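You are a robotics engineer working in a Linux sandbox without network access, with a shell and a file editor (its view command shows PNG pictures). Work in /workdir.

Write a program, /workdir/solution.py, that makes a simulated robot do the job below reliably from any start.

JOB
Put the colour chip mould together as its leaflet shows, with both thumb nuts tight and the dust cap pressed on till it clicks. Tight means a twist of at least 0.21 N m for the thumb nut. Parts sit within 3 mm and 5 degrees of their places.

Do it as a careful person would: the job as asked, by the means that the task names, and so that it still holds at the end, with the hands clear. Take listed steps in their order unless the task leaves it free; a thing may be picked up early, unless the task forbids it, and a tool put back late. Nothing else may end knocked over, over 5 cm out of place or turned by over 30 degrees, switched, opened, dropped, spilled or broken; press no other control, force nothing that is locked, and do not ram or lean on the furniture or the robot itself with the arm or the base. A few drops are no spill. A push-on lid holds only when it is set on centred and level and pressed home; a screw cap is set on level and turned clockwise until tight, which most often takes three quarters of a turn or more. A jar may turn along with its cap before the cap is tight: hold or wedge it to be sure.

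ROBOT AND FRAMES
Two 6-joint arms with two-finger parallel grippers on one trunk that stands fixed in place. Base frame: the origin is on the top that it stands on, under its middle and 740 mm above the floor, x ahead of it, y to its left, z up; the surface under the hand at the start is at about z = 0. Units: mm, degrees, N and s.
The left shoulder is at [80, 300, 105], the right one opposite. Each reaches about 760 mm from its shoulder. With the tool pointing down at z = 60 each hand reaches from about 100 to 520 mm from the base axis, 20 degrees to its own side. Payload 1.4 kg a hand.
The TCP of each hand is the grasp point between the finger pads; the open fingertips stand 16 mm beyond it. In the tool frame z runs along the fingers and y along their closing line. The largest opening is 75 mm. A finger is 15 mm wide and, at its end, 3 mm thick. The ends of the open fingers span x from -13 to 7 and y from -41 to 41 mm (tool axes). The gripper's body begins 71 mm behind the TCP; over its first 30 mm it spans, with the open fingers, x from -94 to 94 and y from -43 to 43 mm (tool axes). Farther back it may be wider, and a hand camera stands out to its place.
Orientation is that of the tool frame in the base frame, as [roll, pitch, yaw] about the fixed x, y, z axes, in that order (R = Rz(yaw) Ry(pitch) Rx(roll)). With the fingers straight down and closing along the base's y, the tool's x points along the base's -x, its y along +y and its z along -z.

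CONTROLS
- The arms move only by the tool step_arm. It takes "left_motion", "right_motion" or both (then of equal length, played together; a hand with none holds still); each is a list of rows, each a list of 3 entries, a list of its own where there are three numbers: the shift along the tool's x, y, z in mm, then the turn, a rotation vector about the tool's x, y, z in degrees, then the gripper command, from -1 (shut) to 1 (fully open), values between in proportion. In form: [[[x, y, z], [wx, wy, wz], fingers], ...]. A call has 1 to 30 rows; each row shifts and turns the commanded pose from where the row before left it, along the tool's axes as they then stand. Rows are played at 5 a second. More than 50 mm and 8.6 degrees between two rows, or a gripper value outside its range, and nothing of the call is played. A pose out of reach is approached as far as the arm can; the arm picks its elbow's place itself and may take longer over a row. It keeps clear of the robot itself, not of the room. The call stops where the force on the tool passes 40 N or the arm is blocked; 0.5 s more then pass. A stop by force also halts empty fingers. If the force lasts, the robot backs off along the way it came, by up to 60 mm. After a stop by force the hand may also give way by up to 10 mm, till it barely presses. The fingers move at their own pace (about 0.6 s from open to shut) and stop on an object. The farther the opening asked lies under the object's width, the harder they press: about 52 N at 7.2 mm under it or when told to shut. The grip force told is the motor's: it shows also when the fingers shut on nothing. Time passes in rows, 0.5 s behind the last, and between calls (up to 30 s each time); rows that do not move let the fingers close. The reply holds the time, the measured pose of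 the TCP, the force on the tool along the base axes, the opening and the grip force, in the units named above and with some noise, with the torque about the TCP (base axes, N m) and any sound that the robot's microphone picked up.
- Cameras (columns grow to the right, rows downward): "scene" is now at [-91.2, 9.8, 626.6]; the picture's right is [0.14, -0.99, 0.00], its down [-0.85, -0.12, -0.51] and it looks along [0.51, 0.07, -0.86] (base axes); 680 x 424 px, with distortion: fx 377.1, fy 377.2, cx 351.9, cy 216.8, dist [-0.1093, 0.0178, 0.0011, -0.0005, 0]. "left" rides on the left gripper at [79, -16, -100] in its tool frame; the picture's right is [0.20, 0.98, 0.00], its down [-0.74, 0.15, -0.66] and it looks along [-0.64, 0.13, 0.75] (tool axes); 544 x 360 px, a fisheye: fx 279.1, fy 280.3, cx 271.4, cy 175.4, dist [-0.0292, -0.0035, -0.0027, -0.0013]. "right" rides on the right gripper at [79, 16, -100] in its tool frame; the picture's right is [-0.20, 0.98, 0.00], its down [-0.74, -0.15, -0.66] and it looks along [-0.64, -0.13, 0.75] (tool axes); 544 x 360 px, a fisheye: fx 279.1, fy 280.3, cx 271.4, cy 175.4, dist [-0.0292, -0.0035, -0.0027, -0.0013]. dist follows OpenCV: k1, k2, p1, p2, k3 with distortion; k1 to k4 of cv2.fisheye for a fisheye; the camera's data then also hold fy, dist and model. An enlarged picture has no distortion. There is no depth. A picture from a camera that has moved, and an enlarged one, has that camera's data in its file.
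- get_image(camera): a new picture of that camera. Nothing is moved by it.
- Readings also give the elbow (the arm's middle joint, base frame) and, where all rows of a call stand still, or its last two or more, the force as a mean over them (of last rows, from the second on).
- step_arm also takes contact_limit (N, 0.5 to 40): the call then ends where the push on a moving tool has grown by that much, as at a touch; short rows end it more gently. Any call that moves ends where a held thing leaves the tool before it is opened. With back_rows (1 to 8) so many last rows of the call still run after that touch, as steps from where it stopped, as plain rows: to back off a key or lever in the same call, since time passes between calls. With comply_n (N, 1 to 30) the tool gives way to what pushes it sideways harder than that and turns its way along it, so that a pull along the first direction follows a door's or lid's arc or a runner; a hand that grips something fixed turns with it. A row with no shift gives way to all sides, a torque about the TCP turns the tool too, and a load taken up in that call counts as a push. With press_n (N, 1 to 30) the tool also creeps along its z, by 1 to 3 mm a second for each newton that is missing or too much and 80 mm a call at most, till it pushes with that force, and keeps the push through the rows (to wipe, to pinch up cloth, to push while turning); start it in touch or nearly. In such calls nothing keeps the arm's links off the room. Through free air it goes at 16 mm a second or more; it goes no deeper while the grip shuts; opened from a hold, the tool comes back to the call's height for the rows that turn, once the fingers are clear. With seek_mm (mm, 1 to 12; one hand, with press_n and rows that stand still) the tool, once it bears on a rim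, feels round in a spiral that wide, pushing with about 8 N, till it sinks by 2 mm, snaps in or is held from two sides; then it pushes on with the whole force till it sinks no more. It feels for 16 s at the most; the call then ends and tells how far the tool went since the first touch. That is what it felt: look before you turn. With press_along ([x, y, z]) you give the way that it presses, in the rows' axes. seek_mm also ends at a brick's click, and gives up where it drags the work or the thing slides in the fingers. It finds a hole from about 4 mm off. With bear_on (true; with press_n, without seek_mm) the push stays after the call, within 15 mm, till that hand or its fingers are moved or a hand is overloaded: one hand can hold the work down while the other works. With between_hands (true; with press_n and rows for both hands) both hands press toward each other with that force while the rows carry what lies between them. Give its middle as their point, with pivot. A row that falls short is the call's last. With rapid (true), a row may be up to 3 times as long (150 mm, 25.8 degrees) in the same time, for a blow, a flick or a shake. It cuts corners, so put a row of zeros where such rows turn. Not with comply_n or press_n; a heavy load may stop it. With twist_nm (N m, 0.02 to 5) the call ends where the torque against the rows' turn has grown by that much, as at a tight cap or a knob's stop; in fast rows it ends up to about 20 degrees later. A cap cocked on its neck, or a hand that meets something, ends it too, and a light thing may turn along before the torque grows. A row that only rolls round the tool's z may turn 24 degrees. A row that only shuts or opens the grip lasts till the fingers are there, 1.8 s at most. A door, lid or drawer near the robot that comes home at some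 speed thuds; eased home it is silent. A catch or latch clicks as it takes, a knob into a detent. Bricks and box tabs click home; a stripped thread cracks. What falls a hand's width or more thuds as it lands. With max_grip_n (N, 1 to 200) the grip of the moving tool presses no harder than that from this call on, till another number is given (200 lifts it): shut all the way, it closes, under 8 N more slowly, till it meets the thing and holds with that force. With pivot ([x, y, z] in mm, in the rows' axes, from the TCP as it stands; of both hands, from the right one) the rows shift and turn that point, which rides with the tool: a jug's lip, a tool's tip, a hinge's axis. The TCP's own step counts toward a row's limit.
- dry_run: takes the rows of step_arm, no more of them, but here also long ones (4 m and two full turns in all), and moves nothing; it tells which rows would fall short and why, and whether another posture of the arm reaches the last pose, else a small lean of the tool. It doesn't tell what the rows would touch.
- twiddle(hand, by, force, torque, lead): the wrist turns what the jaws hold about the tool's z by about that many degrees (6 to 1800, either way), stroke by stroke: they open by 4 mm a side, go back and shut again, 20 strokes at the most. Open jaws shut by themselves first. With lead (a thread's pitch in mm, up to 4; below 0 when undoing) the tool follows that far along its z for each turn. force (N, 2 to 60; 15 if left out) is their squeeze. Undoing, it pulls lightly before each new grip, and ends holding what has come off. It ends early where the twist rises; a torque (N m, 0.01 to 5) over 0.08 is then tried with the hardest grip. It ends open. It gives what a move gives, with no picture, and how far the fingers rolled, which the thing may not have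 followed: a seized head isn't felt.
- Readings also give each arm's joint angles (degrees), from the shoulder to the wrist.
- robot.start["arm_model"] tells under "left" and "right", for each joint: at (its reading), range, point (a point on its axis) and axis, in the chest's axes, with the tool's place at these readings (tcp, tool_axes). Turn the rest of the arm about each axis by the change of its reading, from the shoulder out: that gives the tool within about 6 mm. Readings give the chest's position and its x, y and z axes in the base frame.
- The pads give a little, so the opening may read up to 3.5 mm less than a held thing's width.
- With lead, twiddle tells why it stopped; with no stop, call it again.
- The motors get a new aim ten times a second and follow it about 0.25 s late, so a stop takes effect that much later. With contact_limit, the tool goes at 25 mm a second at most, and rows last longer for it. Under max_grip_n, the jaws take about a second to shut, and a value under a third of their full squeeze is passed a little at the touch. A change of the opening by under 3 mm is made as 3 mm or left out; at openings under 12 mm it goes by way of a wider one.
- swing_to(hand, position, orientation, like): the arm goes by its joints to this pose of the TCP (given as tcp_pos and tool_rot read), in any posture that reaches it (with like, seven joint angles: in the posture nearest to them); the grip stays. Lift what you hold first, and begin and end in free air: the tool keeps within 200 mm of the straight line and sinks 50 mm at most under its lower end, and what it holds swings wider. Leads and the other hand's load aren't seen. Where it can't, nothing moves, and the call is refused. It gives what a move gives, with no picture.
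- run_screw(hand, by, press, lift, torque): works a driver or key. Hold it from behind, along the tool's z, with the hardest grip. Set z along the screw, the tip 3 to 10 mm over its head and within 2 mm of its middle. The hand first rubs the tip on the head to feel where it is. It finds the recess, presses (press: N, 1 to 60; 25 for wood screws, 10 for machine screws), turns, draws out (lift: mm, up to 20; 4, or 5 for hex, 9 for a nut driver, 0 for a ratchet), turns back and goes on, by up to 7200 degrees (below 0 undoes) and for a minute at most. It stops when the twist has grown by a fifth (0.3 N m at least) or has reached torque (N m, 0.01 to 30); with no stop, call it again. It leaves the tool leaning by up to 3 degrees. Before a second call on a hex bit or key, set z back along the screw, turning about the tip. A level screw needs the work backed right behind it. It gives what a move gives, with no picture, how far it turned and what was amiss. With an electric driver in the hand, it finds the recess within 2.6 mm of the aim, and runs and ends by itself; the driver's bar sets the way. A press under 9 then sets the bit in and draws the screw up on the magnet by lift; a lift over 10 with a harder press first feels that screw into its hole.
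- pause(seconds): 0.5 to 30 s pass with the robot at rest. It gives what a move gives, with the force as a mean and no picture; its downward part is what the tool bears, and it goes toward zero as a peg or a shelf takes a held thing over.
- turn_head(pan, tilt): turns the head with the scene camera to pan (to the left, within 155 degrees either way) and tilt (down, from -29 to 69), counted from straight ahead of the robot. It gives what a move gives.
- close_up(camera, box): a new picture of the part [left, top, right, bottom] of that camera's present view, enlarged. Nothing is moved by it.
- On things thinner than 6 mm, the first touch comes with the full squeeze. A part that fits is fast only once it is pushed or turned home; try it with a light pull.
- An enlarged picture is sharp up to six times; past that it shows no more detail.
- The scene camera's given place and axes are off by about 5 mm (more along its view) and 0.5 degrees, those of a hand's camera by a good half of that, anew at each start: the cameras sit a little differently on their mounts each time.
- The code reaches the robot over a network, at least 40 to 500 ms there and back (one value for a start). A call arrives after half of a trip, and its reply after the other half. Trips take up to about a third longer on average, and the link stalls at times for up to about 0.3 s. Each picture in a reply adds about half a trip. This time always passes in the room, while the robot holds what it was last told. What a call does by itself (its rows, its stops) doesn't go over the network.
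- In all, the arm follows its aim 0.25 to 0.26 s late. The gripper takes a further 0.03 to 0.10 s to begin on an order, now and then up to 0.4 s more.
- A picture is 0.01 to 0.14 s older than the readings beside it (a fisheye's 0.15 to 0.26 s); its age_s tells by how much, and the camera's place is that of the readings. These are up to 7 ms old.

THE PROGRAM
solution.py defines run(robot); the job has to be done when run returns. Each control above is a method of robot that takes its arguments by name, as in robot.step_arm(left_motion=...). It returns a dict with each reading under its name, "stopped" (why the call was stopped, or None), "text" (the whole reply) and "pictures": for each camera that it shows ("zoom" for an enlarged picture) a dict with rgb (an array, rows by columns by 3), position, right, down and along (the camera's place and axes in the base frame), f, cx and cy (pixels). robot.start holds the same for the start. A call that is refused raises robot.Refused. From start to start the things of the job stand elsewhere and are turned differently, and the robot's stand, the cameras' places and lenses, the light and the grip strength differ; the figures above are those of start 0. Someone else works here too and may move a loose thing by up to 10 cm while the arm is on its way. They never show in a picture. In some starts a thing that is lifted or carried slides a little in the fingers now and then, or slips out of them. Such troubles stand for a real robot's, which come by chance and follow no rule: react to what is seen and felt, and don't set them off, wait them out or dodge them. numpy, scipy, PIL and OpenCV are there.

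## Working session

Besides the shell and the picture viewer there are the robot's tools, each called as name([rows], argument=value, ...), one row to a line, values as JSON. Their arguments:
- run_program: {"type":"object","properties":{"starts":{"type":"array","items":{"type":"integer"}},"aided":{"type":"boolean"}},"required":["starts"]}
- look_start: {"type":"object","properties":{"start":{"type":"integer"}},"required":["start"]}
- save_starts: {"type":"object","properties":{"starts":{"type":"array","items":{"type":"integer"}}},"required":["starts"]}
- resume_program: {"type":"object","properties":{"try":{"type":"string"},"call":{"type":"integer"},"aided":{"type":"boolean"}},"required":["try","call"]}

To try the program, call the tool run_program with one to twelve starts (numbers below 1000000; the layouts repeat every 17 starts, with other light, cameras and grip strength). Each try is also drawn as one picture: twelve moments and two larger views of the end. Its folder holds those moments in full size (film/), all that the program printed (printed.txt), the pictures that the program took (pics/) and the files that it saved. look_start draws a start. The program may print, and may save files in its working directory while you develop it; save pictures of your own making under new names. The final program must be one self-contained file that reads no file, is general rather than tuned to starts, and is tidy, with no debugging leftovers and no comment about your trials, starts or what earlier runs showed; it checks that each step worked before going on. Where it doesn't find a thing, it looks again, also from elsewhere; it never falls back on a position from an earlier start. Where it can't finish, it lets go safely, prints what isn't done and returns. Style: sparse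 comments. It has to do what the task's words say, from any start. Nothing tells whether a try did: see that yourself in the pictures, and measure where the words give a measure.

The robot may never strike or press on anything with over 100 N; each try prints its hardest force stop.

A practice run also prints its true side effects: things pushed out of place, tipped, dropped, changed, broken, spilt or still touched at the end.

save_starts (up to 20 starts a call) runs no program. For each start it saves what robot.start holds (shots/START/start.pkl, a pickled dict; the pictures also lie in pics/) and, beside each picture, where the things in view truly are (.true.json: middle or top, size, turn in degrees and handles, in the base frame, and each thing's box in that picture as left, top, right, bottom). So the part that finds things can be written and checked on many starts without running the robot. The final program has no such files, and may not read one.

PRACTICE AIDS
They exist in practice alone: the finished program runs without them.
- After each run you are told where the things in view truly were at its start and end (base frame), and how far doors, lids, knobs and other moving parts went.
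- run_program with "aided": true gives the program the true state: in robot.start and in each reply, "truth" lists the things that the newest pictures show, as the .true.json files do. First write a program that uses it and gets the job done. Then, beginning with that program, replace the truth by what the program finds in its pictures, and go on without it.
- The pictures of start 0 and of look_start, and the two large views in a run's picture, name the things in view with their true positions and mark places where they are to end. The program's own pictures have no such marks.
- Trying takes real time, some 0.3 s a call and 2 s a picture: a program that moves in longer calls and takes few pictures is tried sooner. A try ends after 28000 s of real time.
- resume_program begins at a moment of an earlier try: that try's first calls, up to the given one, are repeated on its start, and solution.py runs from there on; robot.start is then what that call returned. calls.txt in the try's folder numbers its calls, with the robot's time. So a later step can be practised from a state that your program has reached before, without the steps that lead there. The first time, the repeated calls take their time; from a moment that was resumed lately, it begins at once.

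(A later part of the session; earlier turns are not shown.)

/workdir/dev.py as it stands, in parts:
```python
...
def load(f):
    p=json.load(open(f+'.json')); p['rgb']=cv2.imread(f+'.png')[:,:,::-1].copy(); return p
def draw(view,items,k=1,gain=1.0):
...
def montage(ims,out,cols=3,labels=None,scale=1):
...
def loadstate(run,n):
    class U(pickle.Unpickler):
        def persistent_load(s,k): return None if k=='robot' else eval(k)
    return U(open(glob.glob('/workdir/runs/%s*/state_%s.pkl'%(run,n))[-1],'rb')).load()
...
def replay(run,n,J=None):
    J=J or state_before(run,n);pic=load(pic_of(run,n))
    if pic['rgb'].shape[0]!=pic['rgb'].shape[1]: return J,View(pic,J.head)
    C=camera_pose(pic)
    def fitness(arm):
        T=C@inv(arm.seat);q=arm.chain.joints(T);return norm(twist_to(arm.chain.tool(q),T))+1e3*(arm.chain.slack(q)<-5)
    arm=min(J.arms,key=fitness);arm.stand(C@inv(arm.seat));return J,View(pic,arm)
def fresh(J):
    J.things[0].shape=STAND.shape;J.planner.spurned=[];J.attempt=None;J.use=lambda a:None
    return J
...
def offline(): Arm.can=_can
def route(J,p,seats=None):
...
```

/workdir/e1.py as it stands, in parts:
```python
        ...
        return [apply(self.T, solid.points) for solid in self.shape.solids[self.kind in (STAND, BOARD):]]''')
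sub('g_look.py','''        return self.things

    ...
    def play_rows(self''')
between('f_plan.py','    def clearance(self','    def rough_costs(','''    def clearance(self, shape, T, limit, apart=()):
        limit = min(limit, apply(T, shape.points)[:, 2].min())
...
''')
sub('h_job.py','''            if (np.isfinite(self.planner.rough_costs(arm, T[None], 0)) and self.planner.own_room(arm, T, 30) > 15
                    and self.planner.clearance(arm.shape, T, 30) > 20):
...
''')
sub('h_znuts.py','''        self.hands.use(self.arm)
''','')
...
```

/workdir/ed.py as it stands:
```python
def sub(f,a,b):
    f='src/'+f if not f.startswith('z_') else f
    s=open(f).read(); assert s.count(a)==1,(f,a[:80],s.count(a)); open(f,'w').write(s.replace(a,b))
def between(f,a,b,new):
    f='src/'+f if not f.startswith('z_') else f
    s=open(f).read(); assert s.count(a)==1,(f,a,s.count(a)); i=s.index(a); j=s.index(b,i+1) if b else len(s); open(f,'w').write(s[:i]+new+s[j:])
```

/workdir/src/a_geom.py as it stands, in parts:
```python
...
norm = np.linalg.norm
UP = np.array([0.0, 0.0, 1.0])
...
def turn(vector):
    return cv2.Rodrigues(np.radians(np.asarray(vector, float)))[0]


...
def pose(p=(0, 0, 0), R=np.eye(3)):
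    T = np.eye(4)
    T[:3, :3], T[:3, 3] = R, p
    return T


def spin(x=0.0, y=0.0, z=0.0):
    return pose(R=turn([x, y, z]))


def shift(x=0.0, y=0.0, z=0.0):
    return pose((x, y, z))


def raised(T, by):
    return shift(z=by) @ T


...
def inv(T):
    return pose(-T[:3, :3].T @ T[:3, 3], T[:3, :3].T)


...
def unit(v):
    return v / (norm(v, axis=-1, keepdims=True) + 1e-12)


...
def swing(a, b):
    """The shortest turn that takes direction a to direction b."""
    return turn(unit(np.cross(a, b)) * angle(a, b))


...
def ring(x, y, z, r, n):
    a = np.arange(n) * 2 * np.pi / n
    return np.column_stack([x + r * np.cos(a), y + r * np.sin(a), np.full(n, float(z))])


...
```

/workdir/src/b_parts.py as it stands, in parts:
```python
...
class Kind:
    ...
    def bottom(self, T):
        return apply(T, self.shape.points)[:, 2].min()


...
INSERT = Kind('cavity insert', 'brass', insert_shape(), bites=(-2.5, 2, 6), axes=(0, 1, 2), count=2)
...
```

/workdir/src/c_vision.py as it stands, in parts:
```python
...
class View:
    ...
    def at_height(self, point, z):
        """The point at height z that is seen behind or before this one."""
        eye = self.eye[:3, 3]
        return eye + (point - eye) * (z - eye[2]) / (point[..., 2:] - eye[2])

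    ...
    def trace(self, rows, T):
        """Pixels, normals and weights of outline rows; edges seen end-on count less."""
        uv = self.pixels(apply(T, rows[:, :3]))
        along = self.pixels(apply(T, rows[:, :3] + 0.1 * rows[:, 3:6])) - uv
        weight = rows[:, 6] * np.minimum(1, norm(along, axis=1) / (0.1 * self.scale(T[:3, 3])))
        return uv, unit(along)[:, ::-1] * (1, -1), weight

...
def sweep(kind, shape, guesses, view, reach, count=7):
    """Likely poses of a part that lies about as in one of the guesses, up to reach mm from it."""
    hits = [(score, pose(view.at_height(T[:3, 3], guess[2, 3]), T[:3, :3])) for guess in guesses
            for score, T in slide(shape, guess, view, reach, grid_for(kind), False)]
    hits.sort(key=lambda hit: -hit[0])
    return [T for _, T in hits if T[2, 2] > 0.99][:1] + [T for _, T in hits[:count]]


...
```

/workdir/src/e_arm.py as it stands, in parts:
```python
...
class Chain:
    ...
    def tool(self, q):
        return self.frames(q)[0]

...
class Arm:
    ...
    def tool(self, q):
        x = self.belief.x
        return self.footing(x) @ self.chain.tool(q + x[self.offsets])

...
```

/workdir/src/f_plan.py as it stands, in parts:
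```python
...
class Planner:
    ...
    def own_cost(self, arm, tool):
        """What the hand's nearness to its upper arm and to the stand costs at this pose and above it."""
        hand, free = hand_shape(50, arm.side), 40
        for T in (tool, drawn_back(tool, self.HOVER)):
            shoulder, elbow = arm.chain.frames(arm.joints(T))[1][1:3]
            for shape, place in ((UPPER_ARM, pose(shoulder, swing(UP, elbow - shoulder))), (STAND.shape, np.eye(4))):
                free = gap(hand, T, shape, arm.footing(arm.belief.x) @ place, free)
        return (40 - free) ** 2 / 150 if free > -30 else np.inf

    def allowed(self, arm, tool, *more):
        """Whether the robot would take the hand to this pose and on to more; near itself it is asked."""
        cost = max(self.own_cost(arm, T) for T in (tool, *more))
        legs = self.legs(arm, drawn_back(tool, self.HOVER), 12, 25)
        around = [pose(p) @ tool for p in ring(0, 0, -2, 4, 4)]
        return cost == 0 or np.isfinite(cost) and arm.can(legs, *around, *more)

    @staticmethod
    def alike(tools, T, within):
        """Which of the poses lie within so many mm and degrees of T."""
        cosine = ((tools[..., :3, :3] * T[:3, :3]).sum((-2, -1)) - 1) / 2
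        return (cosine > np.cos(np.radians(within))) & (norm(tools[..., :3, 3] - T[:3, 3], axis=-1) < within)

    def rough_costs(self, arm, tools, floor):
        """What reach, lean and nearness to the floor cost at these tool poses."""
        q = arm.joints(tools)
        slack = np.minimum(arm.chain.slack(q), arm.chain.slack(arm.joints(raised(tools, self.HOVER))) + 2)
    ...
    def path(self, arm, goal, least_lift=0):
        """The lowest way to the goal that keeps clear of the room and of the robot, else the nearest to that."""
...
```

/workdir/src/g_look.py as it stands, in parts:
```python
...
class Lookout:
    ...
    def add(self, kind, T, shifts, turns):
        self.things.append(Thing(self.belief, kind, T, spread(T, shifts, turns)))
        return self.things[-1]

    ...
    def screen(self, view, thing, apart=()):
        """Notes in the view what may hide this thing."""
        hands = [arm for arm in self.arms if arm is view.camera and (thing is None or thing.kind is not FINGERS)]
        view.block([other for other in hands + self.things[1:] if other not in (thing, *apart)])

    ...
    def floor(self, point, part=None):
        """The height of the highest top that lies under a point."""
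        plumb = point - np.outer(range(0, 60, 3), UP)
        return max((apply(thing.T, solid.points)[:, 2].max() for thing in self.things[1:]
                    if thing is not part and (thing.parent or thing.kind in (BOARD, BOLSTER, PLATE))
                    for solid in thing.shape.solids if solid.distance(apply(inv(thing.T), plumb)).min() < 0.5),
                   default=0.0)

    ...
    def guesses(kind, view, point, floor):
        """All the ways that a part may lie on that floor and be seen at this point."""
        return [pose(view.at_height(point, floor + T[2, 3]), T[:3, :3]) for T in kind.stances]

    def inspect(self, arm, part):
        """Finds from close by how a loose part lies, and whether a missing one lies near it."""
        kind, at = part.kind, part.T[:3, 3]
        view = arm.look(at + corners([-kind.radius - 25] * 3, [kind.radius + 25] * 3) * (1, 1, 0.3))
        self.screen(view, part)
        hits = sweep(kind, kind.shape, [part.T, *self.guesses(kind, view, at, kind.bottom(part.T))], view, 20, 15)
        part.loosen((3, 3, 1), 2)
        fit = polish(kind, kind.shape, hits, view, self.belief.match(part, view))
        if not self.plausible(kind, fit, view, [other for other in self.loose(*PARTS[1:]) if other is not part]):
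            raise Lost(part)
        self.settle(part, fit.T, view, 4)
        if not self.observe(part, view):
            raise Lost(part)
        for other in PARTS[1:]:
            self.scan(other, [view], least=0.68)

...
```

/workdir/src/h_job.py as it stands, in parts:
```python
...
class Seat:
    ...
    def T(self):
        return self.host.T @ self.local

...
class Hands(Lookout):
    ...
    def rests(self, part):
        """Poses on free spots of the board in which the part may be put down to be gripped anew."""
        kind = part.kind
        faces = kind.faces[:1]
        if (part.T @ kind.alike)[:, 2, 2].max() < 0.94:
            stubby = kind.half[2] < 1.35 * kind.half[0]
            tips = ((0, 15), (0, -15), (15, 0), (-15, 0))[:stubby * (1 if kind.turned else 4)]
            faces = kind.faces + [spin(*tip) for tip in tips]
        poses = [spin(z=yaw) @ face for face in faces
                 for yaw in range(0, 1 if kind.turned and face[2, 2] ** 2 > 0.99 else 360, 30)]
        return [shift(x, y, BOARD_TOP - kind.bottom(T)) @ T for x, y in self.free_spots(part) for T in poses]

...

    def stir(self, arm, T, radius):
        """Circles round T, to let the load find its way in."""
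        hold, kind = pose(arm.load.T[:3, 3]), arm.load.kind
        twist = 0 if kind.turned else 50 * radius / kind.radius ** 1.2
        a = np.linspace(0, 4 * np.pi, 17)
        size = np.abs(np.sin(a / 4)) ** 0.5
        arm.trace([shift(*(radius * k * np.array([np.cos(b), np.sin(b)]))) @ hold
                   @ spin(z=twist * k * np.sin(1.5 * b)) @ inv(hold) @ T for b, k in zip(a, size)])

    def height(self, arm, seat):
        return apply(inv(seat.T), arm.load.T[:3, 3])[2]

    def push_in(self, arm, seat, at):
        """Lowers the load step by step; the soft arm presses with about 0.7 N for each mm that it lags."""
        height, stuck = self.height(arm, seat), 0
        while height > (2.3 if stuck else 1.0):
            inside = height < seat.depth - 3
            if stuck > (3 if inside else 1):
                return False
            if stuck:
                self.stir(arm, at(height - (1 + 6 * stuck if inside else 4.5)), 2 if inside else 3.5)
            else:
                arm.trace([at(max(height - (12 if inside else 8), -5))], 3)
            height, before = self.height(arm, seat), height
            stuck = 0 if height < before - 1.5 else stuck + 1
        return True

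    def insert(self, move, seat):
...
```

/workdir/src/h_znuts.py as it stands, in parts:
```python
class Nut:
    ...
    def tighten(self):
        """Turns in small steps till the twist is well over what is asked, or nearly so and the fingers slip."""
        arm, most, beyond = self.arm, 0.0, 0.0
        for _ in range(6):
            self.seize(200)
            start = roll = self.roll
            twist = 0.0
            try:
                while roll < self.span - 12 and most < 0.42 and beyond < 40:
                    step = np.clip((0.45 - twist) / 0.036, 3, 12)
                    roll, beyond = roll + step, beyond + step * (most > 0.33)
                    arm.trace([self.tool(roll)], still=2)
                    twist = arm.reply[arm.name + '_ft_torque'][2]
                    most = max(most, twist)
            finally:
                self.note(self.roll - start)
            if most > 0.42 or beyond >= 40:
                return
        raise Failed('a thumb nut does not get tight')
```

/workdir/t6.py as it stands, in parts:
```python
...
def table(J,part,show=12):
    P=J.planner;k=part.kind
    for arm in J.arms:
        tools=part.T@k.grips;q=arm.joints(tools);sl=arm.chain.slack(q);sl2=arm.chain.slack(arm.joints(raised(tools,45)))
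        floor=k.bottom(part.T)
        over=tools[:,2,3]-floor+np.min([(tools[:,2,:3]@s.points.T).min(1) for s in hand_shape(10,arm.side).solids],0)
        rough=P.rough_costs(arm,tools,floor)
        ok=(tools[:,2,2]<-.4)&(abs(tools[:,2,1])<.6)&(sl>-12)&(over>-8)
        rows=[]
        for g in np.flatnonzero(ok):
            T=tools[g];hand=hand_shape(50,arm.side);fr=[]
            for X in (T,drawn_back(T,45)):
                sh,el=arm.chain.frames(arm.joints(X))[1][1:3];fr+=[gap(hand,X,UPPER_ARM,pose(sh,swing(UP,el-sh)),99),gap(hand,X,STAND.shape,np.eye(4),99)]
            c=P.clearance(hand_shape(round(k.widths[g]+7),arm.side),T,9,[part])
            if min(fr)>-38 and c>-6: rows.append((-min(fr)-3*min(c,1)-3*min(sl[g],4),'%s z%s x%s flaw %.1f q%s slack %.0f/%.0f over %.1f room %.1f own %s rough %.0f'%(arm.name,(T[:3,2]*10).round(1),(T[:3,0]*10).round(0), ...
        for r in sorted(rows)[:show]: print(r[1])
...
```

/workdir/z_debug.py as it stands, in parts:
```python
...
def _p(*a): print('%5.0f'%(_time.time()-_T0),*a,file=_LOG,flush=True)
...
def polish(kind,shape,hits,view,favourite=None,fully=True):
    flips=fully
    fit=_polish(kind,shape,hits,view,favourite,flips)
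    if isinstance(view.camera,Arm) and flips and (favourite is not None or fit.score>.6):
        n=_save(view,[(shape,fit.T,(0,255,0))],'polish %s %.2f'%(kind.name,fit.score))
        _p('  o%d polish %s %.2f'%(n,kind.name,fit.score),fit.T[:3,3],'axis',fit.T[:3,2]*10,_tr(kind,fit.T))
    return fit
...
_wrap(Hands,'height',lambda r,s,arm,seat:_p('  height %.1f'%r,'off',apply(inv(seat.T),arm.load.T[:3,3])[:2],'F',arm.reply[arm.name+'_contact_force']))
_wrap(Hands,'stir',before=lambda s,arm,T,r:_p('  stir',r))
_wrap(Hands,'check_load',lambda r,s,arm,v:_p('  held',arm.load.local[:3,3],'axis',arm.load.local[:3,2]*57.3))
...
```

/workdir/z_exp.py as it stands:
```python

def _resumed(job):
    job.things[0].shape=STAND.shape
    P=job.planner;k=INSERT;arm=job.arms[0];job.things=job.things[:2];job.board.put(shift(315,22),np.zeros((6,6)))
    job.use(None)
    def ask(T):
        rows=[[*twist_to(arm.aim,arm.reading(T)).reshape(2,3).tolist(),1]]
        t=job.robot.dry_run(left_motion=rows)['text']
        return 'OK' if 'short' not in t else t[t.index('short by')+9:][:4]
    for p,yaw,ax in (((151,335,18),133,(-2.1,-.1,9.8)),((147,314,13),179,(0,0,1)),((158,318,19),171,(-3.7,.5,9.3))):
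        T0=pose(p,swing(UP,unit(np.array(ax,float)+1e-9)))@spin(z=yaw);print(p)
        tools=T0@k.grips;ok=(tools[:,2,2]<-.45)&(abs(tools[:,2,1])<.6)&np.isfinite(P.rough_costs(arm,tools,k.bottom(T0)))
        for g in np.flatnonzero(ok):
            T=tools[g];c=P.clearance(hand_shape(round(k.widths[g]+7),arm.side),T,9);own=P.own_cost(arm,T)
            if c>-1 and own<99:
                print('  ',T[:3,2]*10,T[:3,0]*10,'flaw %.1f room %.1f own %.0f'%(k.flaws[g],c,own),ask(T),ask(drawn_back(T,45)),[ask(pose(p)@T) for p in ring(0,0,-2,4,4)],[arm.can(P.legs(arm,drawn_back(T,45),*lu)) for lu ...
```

```bash
cd /workdir; cat runs/028_start63/printed.txt | head -20; ls runs/028_start63/film; grep -c . runs/028_start63/calls.txt; grep -n -E "STOPPED|plan " runs/028_start63/log.txt | cut -c1-200 | head -40
```

```text
Not done: setting in the cavity insert and all after it (the cavity insert is not where it was)
00_0s.png
01_105s.png
02_275s.png
03_474s.png
04_744s.png
05_1071s.png
06_1367s.png
07_1756s.png
08_1909s.png
09_2149s.png
10_2393s.png
11_2639s.png
1850
55:  493 plan runner block left cost 20.6 from [263.  289.7  39.5] z [ -0.   -0.1 -10. ] to [246.2  22.6  49.5] z [ -0.   0. -10.] seat 0 [54, 54]
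60:  515 plan runner block left cost 20.1 from [258.5 289.6  39.4] z [ -0.1   0.  -10. ] to [245.6  22.6  49.6] z [  0.   0. -10.] seat 0 [54, 54]
90:  581 plan cavity insert left cost 24.3 from [188.6 213.8  39.5] z [ 0.   1.3 -9.9] to [244.8  48.4  49.6] z [ 0.   1.3 -9.9] seat 0 [54, 54]
95:  593 plan cavity insert left cost 23.4 from [188.8 213.7  39.6] z [-0.   1.3 -9.9] to [244.7  48.5  49.5] z [ 0.   1.3 -9.9] seat 0 [54, 54]
130:  761 plan cavity insert left cost 110.9 from [155.6 327.   32.9] z [-6.5 -0.7 -7.6] to [330.3 185.2  39.8] z [-0.  -7.1 -7.1] seat None [54, 54]
131:  782 plan cavity insert left cost 110.9 from [155.6 327.   32.9] z [-6.5 -0.7 -7.6] to [330.3 185.2  39.8] z [-0.  -7.1 -7.1] seat None [54, 54]
136:  841 plan cavity insert left cost 93.1 from [152.8 332.2  36.4] z [-1.7 -4.4 -8.8] to [330.2 166.7  41.6] z [-0.   5.  -8.7] seat None [38, 38]
141:  926 plan cavity insert left cost 87.3 from [150.5 331.4  37.1] z [-1.7 -6.1 -7.7] to [ 277.  -151.    32.4] z [-3.5 -6.1 -7.1] seat None [38, 38]
156: 1067 plan NONE cavity insert [142.5 325.8  13.1] [-0.  0. 10.]
157: 1086 plan NONE cavity insert [142.5 325.8  13.1] [-0.  0. 10.]
161: 1104 plan NONE cavity insert [141.9 323.3  13.1] [ 0. -0. 10.]
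162: 1122 plan NONE cavity insert [141.9 323.3  13.1] [ 0. -0. 10.]
166: 1143 plan NONE cavity insert [140.  322.7  13. ] [ 0.  0. 10.]
167: 1162 plan NONE cavity insert [140.  322.7  13. ] [ 0.  0. 10.]
171: 1181 plan NONE cavity insert [144.9 321.4  12.9] [-0. -0. 10.]
172: 1199 plan NONE cavity insert [144.9 321.4  12.9] [-0. -0. 10.]
176: 1217 plan NONE cavity insert [142.4 323.3  13. ] [ 0. -0. 10.]
177: 1235 plan NONE cavity insert [142.4 323.3  13. ] [ 0. -0. 10.]
181: 1254 plan NONE cavity insert [142.5 323.3  13. ] [ 0. -0. 10.]
182: 1273 plan NONE cavity insert [142.5 323.3  13. ] [ 0. -0. 10.]
188: 1345 plan NONE cavity insert [142.9 325.7  13.1] [-0.  0. 10.]
189: 1363 plan NONE cavity insert [142.9 325.7  13.1] [-0.  0. 10.]
193: 1382 plan NONE cavity insert [142.6 322.7  13. ] [ 0. -0. 10.]
194: 1399 plan NONE cavity insert [142.6 322.7  13. ] [ 0. -0. 10.]
198: 1422 plan NONE cavity insert [140.6 322.4  13. ] [ 0.  0. 10.]
199: 1440 plan NONE cavity insert [140.6 322.4  13. ] [ 0.  0. 10.]
203: 1459 plan NONE cavity insert [144.8 321.4  12.9] [-0. -0. 10.]
204: 1478 plan NONE cavity insert [144.8 321.4  12.9] [-0. -0. 10.]
208: 1498 plan NONE cavity insert [142.8 322.9  13.1] [ 0. -0. 10.]
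209: 1516 plan NONE cavity insert [142.8 322.9  13.1] [ 0. -0. 10.]
213: 1539 plan NONE cavity insert [142.8 322.9  13. ] [ 0. -0. 10.]
214: 1557 plan NONE cavity insert [142.8 322.9  13. ] [ 0. -0. 10.]
220: 1631 plan NONE cavity insert [142.8 325.8  13.1] [-0.   0.1 10. ]
221: 1649 plan NONE cavity insert [142.8 325.8  13.1] [-0.   0.1 10. ]
225: 1670 plan NONE cavity insert [142.9 322.7  13. ] [ 0. -0. 10.]
226: 1689 plan NONE cavity insert [142.9 322.7  13. ] [ 0. -0. 10.]
230: 1707 plan NONE cavity insert [141.1 322.4  13. ] [ 0.  0. 10.]
231: 1725 plan NONE cavity insert [141.1 322.4  13. ] [ 0.  0. 10.]
235: 1744 plan NONE cavity insert [144.9 321.2  13. ] [-0. -0. 10.]
236: 1763 plan NONE cavity insert [144.9 321.2  13. ] [-0. -0. 10.]
```

View /workdir/runs/028_start63/film.png

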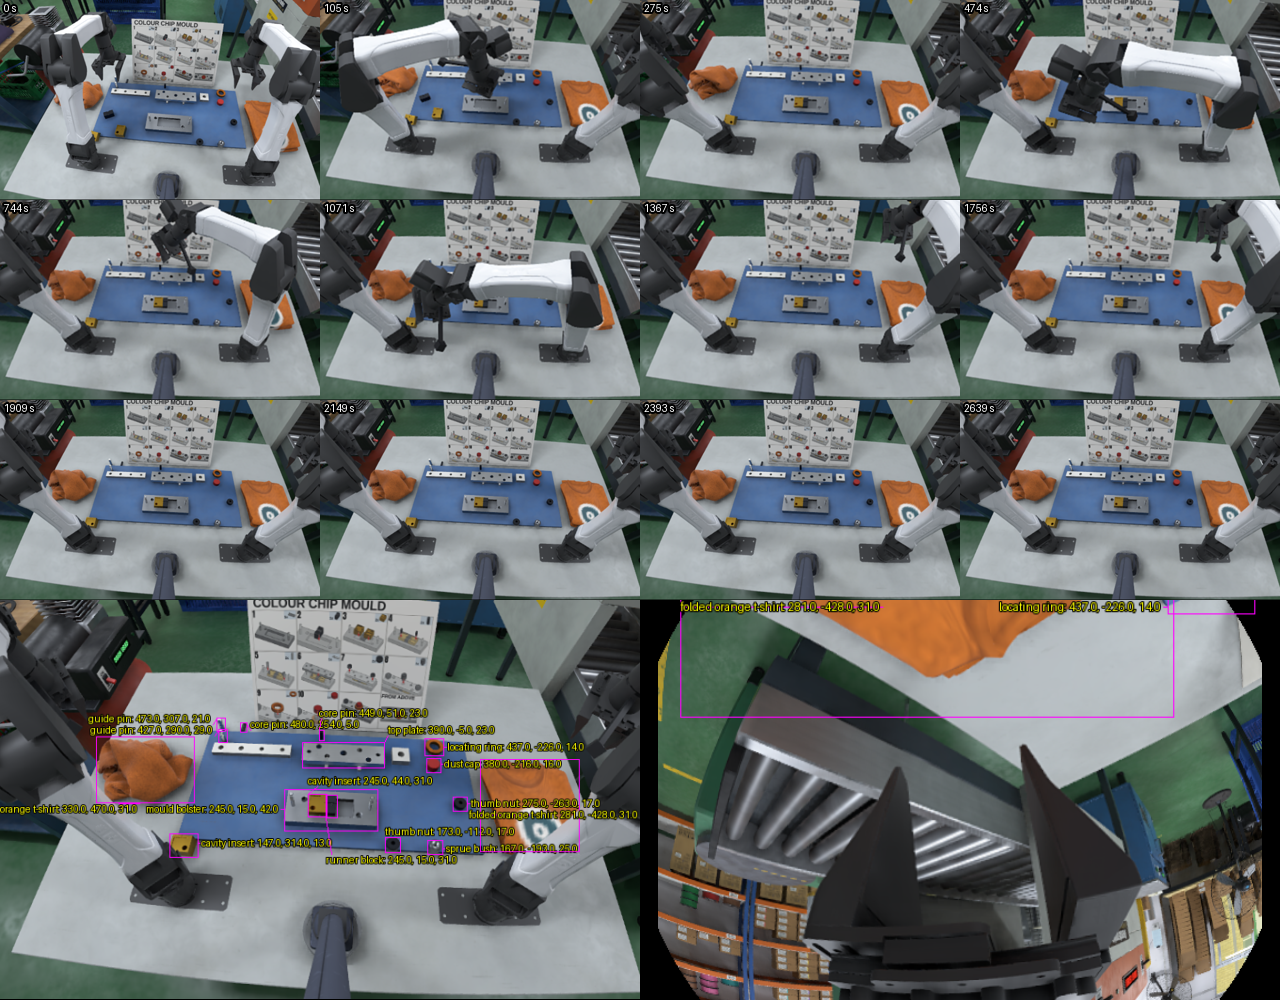

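```bash
cd /workdir; cat > /tmp/e.py <<'EOF'
from ed import *
sub('f_plan.py',"if free > -30 else","if free > -42 else")
sub('h_znuts.py',"if most > 0.42 or beyond >= 40:","if most >= 0.42 or beyond >= 40:")
between('g_look.py',"    @staticmethod\n    def guesses(","    def inspect(",'''    def guesses(self, kind, view, point, floor):
        """All the ways that a part may lie on that floor and be seen at this point; at a ledge it may be tipped."""
        stances = kind.stances
        around = ring(0, 0, 0, 0.8 * kind.radius, 8)
        levels = np.array([self.floor(point * (1, 1, 0) + p + (floor + 12) * UP) for p in around])
        if not kind.turned and 2 < np.ptp(levels) < 15:
            tip = pose(R=turn(550 / kind.radius * unit(np.cross(levels @ around, UP))))
            stances = stances + [raised(tip @ T, levels.min() - floor - kind.bottom(tip @ T)) for T in stances]
        return [pose(view.at_height(point, floor + T[2, 3]), T[:3, :3]) for T in stances]

''')
between('h_job.py',"    def stir(self","    def height(",'''    def stir(self, arm, T, radius, rock):
        """Circles round T to let the load find its way in, and rocks it in case it has wedged."""
        hold, kind = pose(arm.load.T[:3, 3]), arm.load.kind
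        twist = 0 if kind.turned else 50 * radius / kind.radius ** 1.2
        rock *= min(1, 25 / kind.radius)
        a = np.linspace(0, 4 * np.pi, 17)
        size = np.abs(np.sin(a / 4)) ** 0.5
        arm.trace([shift(*(radius * k * np.array([np.cos(b), np.sin(b)]))) @ hold
                   @ spin(*(k * np.array([rock * np.cos(b), rock * np.sin(b), twist * np.sin(1.5 * b)])))
                   @ inv(hold) @ T for b, k in zip(a, size)])

''')
sub('h_job.py','''            if stuck:
                self.stir(arm, at(height - (1 + 6 * stuck if inside else 4.5)), 2 if inside else 3.5)
''','''            if stuck and inside:
                self.stir(arm, at(height - 1 - 5 * stuck), 2, 2.5)
            elif stuck:
                self.stir(arm, at(height - 4.5), 3.5, 0)
''')
sub('z_debug.py',"before=lambda s,arm,T,r:_p('  stir',r)","before=lambda s,arm,T,r,k:_p('  stir',r)")
EOF
python3 /tmp/e.py; cat > t7.py <<'EOF'
from dev import *
import time
offline()
ims=[];lab=[]
for run,n,true in (('028_start63',54,(158,318,19)),('028_start63',57,(158,318,19)),('028_start63',60,(158,318,19)),('028_start63',62,(158,318,19))):
    J,view=replay(run,n);fresh(J)
    at=np.array([147,326,20.])
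    part=J.add(INSERT,pose(at),3,3);J.screen(view,part)
    t=time.time()
    g=J.guesses(INSERT,view,at,4)
    hits=sweep(INSERT,INSERT.shape,g,view,20,15);fit=polish(INSERT,INSERT.shape,hits,view)
    print(n,len(g),'%.2f'%fit.score,fit.seen,fit.T[:3,3],fit.T[:3,2],time.time()-t, J.board.T[:3,3])
    ims.append(draw(view,[(INSERT.shape,fit.T)]));lab.append('%d %.2f'%(n,fit.score))
montage(ims,'v/a.png',4,lab,.8)
EOF
python3 t7.py
```

```text
54 336 0.85 301.05440166885523 [153.03 327.09  20.24] [-0.36  0.    0.93] 1.5091547966003418 [316.58  22.99   0.  ]
57 336 0.85 367.56148127621293 [152.84 324.34  16.91] [-0.38 -0.    0.92] 1.545377492904663 [316.58  22.99   0.  ]
60 336 0.89 324.2495579724243 [150.93 324.43  16.2 ] [-0.38 -0.03  0.93] 1.5898122787475586 [316.58  22.99   0.  ]
62 336 0.83 366.4090297800595 [150.6  323.54  15.78] [-0.36 -0.03  0.93] 1.8435840606689453 [316.58  22.99   0.  ]
```

```bash
cd /workdir; cat > t8.py <<'EOF'
from dev import *
offline()
for run,p,yaw,ax in (('028_start61',(151,335,18),133,(-2.1,-.1,9.8)),('028_start63',(142,323,13),179,(0,0,1)),('028_start63',(152,325,18),171,(-3.8,0,9.3))):
    d=glob.glob('runs/'+run)[0];n=max(int(re.findall(r'state_(\d+)',f)[0]) for f in glob.glob(d+'/state_*'))
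    J=fresh(loadstate(run,n))
    part=J.add(INSERT,pose(p,swing(UP,unit(np.array(ax,float)+1e-9)))@spin(z=yaw),1,1)
    route(J,part)
EOF
python3 t8.py; grep -E "polish cavity|plan " runs/028_start61/log.txt | sed -n 5,16p | cut -c1-200
```

```text
cavity insert [151. 335.  18.] [-0.21 -0.01  0.98] 1.2s asked 0
cavity insert [142. 323.  13.] [0. 0. 1.] 1.2s asked 2
    left cost 69.0 own 23.1 [142. 331.  25.] z [-0.01 -0.61 -0.79] x [-0.01 -0.79  0.61] [-66.   6. 143.  63.  77.  19.] -> [300. 255.  33.] [ 0.    0.61 -0.79] [0. 0. 1.] None [48, 48]
cavity insert [152. 325.  18.] [-0.38  0.    0.93] 3.2s asked 1
    left cost 98.0 own 39.2 [162. 323.  33.] z [-0.6   0.14 -0.79] x [-0.78  0.08  0.61] [  2.  14. 131.  69.  96.  -3.] -> [330. 185.  39.] [-0.   -0.71 -0.71] [-0.   -0.26  0.97] None [54, 54]
  670   o45 polish cavity insert 0.92 [337.1 288.3  21.2] axis [-0.  -0.1 10. ] TRUE [332 288  21] t0 y-166.0
  671 plan cavity insert left cost 19.7 from [333.8 287.1  39.2] z [ 1.3  0.4 -9.9] to [249.5  57.9  49.5] z [ 0.  -1.3 -9.9] seat 0 [54, 54]
  818   o55 polish cavity insert 0.82 [156.9 345.3  17.3] axis [-1.9 -0.   9.8] TRUE [151 335  18] t12 y133.0
  823 plan NONE cavity insert [156.4 342.   18.5] [-1.9  0.1  9.8]
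  840 plan NONE cavity insert [156.4 342.   18.5] [-1.9  0.1  9.8]
  853   o58 polish cavity insert 0.89 [157.  335.5  21.3] axis [-2.1 -0.1  9.8] TRUE [151 335  18] t12 y133.0
  858 plan NONE cavity insert [157.6 337.5  20.2] [-2.1 -0.1  9.8]
  877 plan NONE cavity insert [157.6 337.5  20.2] [-2.1 -0.1  9.8]
  890   o61 polish cavity insert 0.74 [162.  336.4  21.3] axis [-2.2 -0.1  9.8] TRUE [151 335  18] t12 y133.0
  896 plan cavity insert left cost 84.8 from [167.4 344.6  36.6] z [-2.6 -4.1 -8.8] to [307.  256.6  36.3] z [ 0.   6.1 -7.9] seat None [48, 48]
  918   o64 polish cavity insert 0.92 [154.3 334.   18.1] axis [-2.1 -0.1  9.8] TRUE [151 335  18] t12 y133.0
  923 plan NONE cavity insert [154.2 333.9  17.4] [-2.1 -0.1  9.8]
```

```bash
cd /workdir; python3 - <<'EOF'
import re
s=open('t6.py').read().replace("min(fr)>-38","min(fr)>-55")
open('t6.py','w').write(s)
EOF
python3 t6.py | cut -c1-200; grep -n "def _resumed" -A40 z_exp.py | head -60; cat runs/029_start37/log.txt | tail -40 | cut -c1-200
```

```text
[320.87  26.39   0.  ] [264.08 252.21  74.  ] [[-148.    -88.     35.74  -88.      2.   -118.  ]
 [ 173.    118.    175.     88.    178.    118.  ]]
left z[-4.4 -5.3 -7.2] x[-6. -4.  7.] flaw 3.0 q[-41  20 129  72  83  -4] slack 16/5 over 0.7 room 0.2 own [-16  28   0  54] rough 11
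left z[-3.6 -4.7 -8. ] x[-7. -5.  6.] flaw 3.0 q[-41  12 132  69  83  -3] slack 19/7 over 17.4 room 9.0 own [-23  16  -6  47] rough 6
left z[-3.6 -4.7 -8. ] x[-7. -5.  6.] flaw 1.4 q[-41  12 133  68  83  -3] slack 20/8 over 13.7 room 9.0 own [-25  13  -8  44] rough 6
left z[-3.6 -4.7 -8. ] x[-7. -5.  6.] flaw 0.0 q[-41  12 134  67  83  -3] slack 21/9 over 10.5 room 5.9 own [-26   9  -9  40] rough 5
left z[-4.4 -5.3 -7.2] x[-6. -4.  7.] flaw 1.4 q[-41  20 129  71  83  -4] slack 17/6 over -2.5 room -3.0 own [-17  25  -1  52] rough inf
left z[-0.6  2.9 -9.6] x[-7.  7.  2.] flaw 3.0 q[ 21 -27 150  64 103 -23] slack 24/12 over 19.1 room 5.2 own [-30 -19 -28  -1] rough 3
left z[-0.6  2.9 -9.6] x[-7.  7.  2.] flaw 1.4 q[ 20 -27 151  63 104 -24] slack 24/13 over 14.8 room 2.6 own [-31 -21 -28  -3] rough 3
left z[-2.7 -4.1 -8.7] x[-7. -5.  5.] flaw 3.0 q[-42   3 136  67  83  -3] slack 21/9 over 18.1 room 9.0 own [-31   6 -14  39] rough 5
left z[-2.7 -4.1 -8.7] x[-7. -5.  5.] flaw 1.4 q[-42   3 137  66  82  -3] slack 22/10 over 14.2 room 9.0 own [-33   2 -16  35] rough 4
right z[-4.   5.9 -7. ] x[-6.  4.  7.] flaw 3.0 q[ 71  62  53  32  55 122] slack -4/-4 over -3.6 room -4.2 own [99 17 99 29] rough inf
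right z[-4.7  6.4 -6.1] x[ 5. -4. -8.] flaw 3.0 q[ 76  62  44  33  51 -50] slack 8/-5 over -4.2 room -4.7 own [99 -6 99 24] rough inf
right z[-3.2  5.2 -7.9] x[-6.  5.  6.] flaw 1.4 q[ 73  65  43  43  62 121] slack -3/-4 over 10.4 room -3.8 own [99  9 99 24] rough inf
right z[-3.2  5.2 -7.9] x[-6.  5.  6.] flaw 3.0 q[ 73  64  44  43  62 121] slack -3/-3 over 14.0 room -5.3 own [99 11 99 24] rough inf
right z[-3.2  5.2 -7.9] x[-6.  5.  6.] flaw 0.0 q[ 73  65  42  43  62 122] slack -4/-5 over 7.3 room -4.6 own [99  8 99 24] rough inf
right z[-2.4  4.5 -8.6] x[-7.  6.  5.] flaw 3.0 q[ 75  69  28  57  69 121] slack -8/-26 over 17.9 room -3.0 own [99  7 99 20] rough inf
right z[-2.4  4.5 -8.6] x[-7.  6.  5.] flaw 1.4 q[ 75  71  27  57  69 121] slack -9/-27 over 14.0 room -4.5 own [99  6 99 19] rough inf
right z[-2.4  4.5 -8.6] x[-7.  6.  5.] flaw 0.0 q[ 75  72  26  57  69 121] slack -10/-27 over 10.6 room -4.6 own [99  6 99 19] rough inf
[316.58  22.99   0.  ] [264.03 252.25  73.94] [[-148.    -88.     35.76  -88.      2.   -118.  ]
 [ 173.    118.    175.     88.    178.    118.  ]]
left z[-0.1 -6.1 -7.9] x[-0. -8.  6.] flaw 3.0 q[-64   4 143  64  76  21] slack 24/11 over 12.5 room 4.5 own [-14   5   0  16] rough 4
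left z[-0.1 -7.1 -7.1] x[-0. -7.  7.] flaw 3.0 q[-66  14 141  65  74  18] slack 23/11 over -2.9 room -2.9 own [-4 11  8 19] rough inf
left z[-0.1 -6.1 -7.9] x[-0. -8.  6.] flaw 1.4 q[-63   4 144  63  75  22] slack 25/12 over 9.0 room 1.0 own [-16   4  -1  15] rough 4
left z[-0.1 -5.  -8.7] x[-0. -9.  5.] flaw 1.4 q[-61  -5 147  62  77  26] slack 26/13 over 9.3 room 1.3 own [-21  -3 -10  10] rough 4
left z[-0.1 -5.  -8.7] x[-0. -9.  5.] flaw 3.0 q[-61  -6 146  63  77  25] slack 25/12 over 13.2 room 5.2 own [-22  -2  -9  11] rough 4
left z[-0.1 -6.1 -7.9] x[-0. -8.  6.] flaw 0.0 q[-63   5 145  62  75  22] slack 26/13 over 5.8 room -2.2 own [-15   2  -3  14] rough 4
left z[-0.1 -3.8 -9.2] x[-0. -9.  4.] flaw 1.4 q[-57 -15 149  62  79  30] slack 26/13 over 9.6 room 1.6 own [-26 -10 -18   2] rough 3
left z[-6.1  0.1 -7.9] x[-8.  0.  6.] flaw 3.0 q[ -2  14 132  68  91  -2] slack 20/9 over 12.5 room 2.7 own [-26  14  -8  45] rough 5
left z[ 0.1  6.1 -7.9] x[0. 8. 6.] flaw 3.0 q[ 63  -1 148  63 106 -23] slack 25/11 over 12.5 room 4.5 own [-27 -14 -19   0] rough 4
right z[ 0.1  7.1 -7.1] x[-0. -7. -7.] flaw 3.0 q[81 48 67 18 85 -5] slack 31/24 over 10.4 room 2.4 own [ 99 -19  99 -10] rough inf
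right z[ 0.1  6.1 -7.9] x[-0. -8. -6.] flaw 3.0 q[81 57 47 36 85 -6] slack 11/-3 over 11.2 room 3.2 own [ 99 -19  99 -13] rough inf
right z[ 0.1  6.1 -7.9] x[-0. -8. -6.] flaw 1.4 q[81 58 46 36 85 -6] slack 10/-4 over 7.6 room -0.4 own [ 99 -19  99 -14] rough inf
right z[ 0.1  7.1 -7.1] x[-0. -7. -7.] flaw 1.4 q[81 50 65 18 85 -5] slack 30/23 over 7.2 room -0.8 own [ 99 -19  99 -11] rough inf
right z[ 0.1  6.1 -7.9] x[-0. -8. -6.] flaw 0.0 q[81 59 45 37 86 -5] slack 9/-6 over 4.5 room -3.5 own [ 99 -19  99 -16] rough inf
right z[ 0.1  7.1 -7.1] x[-0. -7. -7.] flaw 0.0 q[81 50 64 18 85 -5] slack 29/22 over 4.4 room -3.6 own [ 99 -19  99 -13] rough inf
right z[ 0.1  7.9 -6.1] x[-0. -6. -8.] flaw 3.0 q[81 44 80  1 84 -5] slack 45/39 over -5.2 room -5.2 own [ 99 -18  99  -1] rough inf
2:def _resumed(job):
3-    job.things[0].shape=STAND.shape
4-    P=job.planner;k=INSERT;arm=job.arms[0];job.things=job.things[:2];job.board.put(shift(315,22),np.zeros((6,6)))
5-    job.use(None)
6-    def ask(T):
7-        rows=[[*twist_to(arm.aim,arm.reading(T)).reshape(2,3).tolist(),1]]
8-        t=job.robot.dry_run(left_motion=rows)['text']
9-        return 'OK' if 'short' not in t else t[t.index('short by')+9:][:4]
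10-    for p,yaw,ax in (((151,335,18),133,(-2.1,-.1,9.8)),((147,314,13),179,(0,0,1)),((158,318,19),171,(-3.7,.5,9.3))):
11-        T0=pose(p,swing(UP,unit(np.array(ax,float)+1e-9)))@spin(z=yaw);print(p)
12-        tools=T0@k.grips;ok=(tools[:,2,2]<-.45)&(abs(tools[:,2,1])<.6)&np.isfinite(P.rough_costs(arm,tools,k.bottom(T0)))
13-        for g in np.flatnonzero(ok):
14-            T=tools[g];c=P.clearance(hand_shape(round(k.widths[g]+7),arm.side),T,9);own=P.own_cost(arm,T)
15-            if c>-1 and own<99:
16-                print('  ',T[:3,2]*10,T[:3,0]*10,'flaw %.1f room %.1f own %.0f'%(k.flaws[g],c,own),ask(T),ask(drawn_back(T,45)),[ask(pose(p)@T) for p in ring(0,0,-2,4,4)],[arm.can(P.legs(arm,drawn_back(T,45),*lu)) for lu in ((0,0),(12,0),(12,25))],P.allowed(arm,T))
```

```bash
cd /workdir; cat > /tmp/d.py <<'EOF'
import sys;sys.path.insert(0,'/workdir')
from dev import *
offline()
run,p,yaw,ax='028_start61',(151,335,18),133,(-2.1,-.1,9.8)
d=glob.glob('runs/'+run)[0];n=max(int(re.findall(r'state_(\d+)',f)[0]) for f in glob.glob(d+'/state_*'))
J=fresh(loadstate(run,n))
part=J.add(INSERT,pose(p,swing(UP,unit(np.array(ax,float)+1e-9)))@spin(z=yaw),1,1)
P=J.planner
f=P.room_cost
def g(arm,tool,w,part):
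    r=f(arm,tool,w,part)
    if norm(tool[:3,3]-p)<50: print(arm.name,tool[:3,3],tool[:3,2],w,r,P.own_cost(arm,tool))
    return r
P.room_cost=g
route(J,part)
print([(t.kind.name,t.T[:3,3].round()) for t in J.things])
EOF
python3 /tmp/d.py | cut -c1-600 | tail -60
```

```text
left [149.12 335.11  27.87] [ 0.11 -0.08 -0.99] 36.0 (inf, 48) inf
left [150.08 336.01  27.96] [ 0.02 -0.17 -0.99] 36.0 (inf, 48) inf
left [148.66 335.43  31.83] [ 0.11 -0.08 -0.99] 36.0 (inf, 48) inf
left [150.01 336.67  31.9 ] [ 0.02 -0.17 -0.99] 36.0 (inf, 48) inf
left [148.15 335.79  36.29] [ 0.11 -0.08 -0.99] 36.0 (inf, 48) inf
left [149.93 337.42  36.34] [ 0.02 -0.17 -0.99] 36.0 (inf, 48) inf
left [150.01 333.71  27.92] [ 0.03  0.2  -0.98] 42.0 (inf, 54) inf
left [150.92 332.78  27.8 ] [-0.06  0.29 -0.96] 42.0 (np.float64(inf), 54) inf
left [151.06 336.88  27.87] [-0.08 -0.25 -0.96] 36.0 (inf, 48) inf
left [149.89 332.92  31.84] [ 0.03  0.2  -0.98] 42.0 (inf, 54) inf
left [151.84 331.88  27.52] [-0.15  0.37 -0.91] 42.0 (inf, 0) inf
left [151.17 331.62  31.62] [-0.06  0.29 -0.96] 42.0 (inf, 54) inf
left [152.03 337.72  27.62] [-0.18 -0.33 -0.93] 36.0 (inf, 48) inf
left [151.38 337.89  31.73] [-0.08 -0.25 -0.96] 36.0 (inf, 48) inf
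left [152.45 330.38  31.18] [-0.15  0.37 -0.91] 42.0 (inf, 0) inf
left [147.05 337.03  27.01] [ 0.45 -0.27 -0.85] 42.0 (inf, 54) inf
left [149.75 332.02  36.24] [ 0.03  0.2  -0.98] 42.0 (inf, 54) inf
left [152.74 331.04  27.07] [-0.24  0.45 -0.86] 42.0 (inf, 0) inf
left [152.74 339.05  31.33] [-0.18 -0.33 -0.93] 36.0 (inf, 48) inf
left [151.45 330.32  35.92] [-0.06  0.29 -0.96] 42.0 (inf, 54) inf
left [152.99 338.52  27.2 ] [-0.27 -0.41 -0.87] 36.0 (inf, 48) inf
left [151.74 339.02  36.07] [-0.08 -0.25 -0.96] 36.0 (inf, 48) inf
left [145.25 338.11  30.42] [ 0.45 -0.27 -0.85] 42.0 (inf, 54) inf
left [146.32 337.93  26.4 ] [ 0.52 -0.36 -0.78] 42.0 (inf, 54) inf
left [153.71 329.22  30.5 ] [-0.24  0.45 -0.86] 42.0 (inf, 0) inf
left [153.14 328.7   35.29] [-0.15  0.37 -0.91] 42.0 (np.float64(inf), 54) inf
left [153.53 340.55  35.5 ] [-0.18 -0.33 -0.93] 36.0 (inf, 48) inf
left [154.07 340.15  30.69] [-0.27 -0.41 -0.87] 36.0 (inf, 48) inf
left [144.26 339.36  29.51] [ 0.52 -0.36 -0.78] 42.0 (inf, 54) inf
left [143.23 339.33  34.25] [ 0.45 -0.27 -0.85] 42.0 (inf, 54) inf
left [154.79 327.18  34.37] [-0.24  0.45 -0.86] 42.0 (inf, 0) inf
left [155.28 341.98  34.62] [-0.27 -0.41 -0.87] 36.0 (inf, 48) inf
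left [141.94 340.97  33.02] [ 0.52 -0.36 -0.78] 42.0 (inf, 54) inf
cavity insert [151. 335.  18.] [-0.21 -0.01  0.98] 1.3s asked 0
[('stand', array([0., 0., 0.])), ('kit board', array([321.,  26.,   0.])), ('leaflet', array([497.,  15.,   2.])), ('cloth', array([0., 0., 0.])), ('cloth', array([0., 0., 0.])), ('bolster', array([249.,  25.,  30.])), ('top plate', array([395.,   5.,  23.])), ('cavity insert', array([249.,  53.,  31.])), ('locating ring', array([ 363., -237.,   13.])), ('dust cap', array([ 202., -220.,   16.])), ('runner block', array([249.,  25.,  31.])), ('thumb nut', array([ 452., -166.,   17.])), ('thumb nut', array([ 296., -244.,   17.])), ('sprue bush', array([ 441., -121.,   25.])), ('guide pin', array
```

```bash
cd /workdir; python3 - <<'EOF'
from ed import *
sub('h_job.py',"[:, 2, 2].max() < 0.94:","[:, 2, 2].max() < 0.995:")
EOF
python3 t8.py
```

```text
cavity insert [151. 335.  18.] [-0.21 -0.01  0.98] 4.5s asked 1
    left cost 95.8 own 37.4 [157. 343.  33.] z [-0.36 -0.47 -0.8 ] x [-0.65 -0.49  0.58] [-41.  12. 132.  69.  83.  -3.] -> [303. 259.  43.] [ 0.25  0.43 -0.87] [0.13 0.22 0.97] None [48, 48]
cavity insert [142. 323.  13.] [0. 0. 1.] 1.2s asked 2
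    left cost 69.0 own 23.1 [142. 331.  25.] z [-0.01 -0.61 -0.79] x [-0.01 -0.79  0.61] [-66.   6. 143.  63.  77.  19.] -> [300. 255.  33.] [ 0.    0.61 -0.79] [0. 0. 1.] None [48, 48]
cavity insert [152. 325.  18.] [-0.38  0.    0.93] 3.1s asked 1
    left cost 98.0 own 39.2 [162. 323.  33.] z [-0.6   0.14 -0.79] x [-0.78  0.08  0.61] [  2.  14. 131.  69.  96.  -3.] -> [330. 185.  39.] [-0.   -0.71 -0.71] [-0.   -0.26  0.97] None [54, 54]
```

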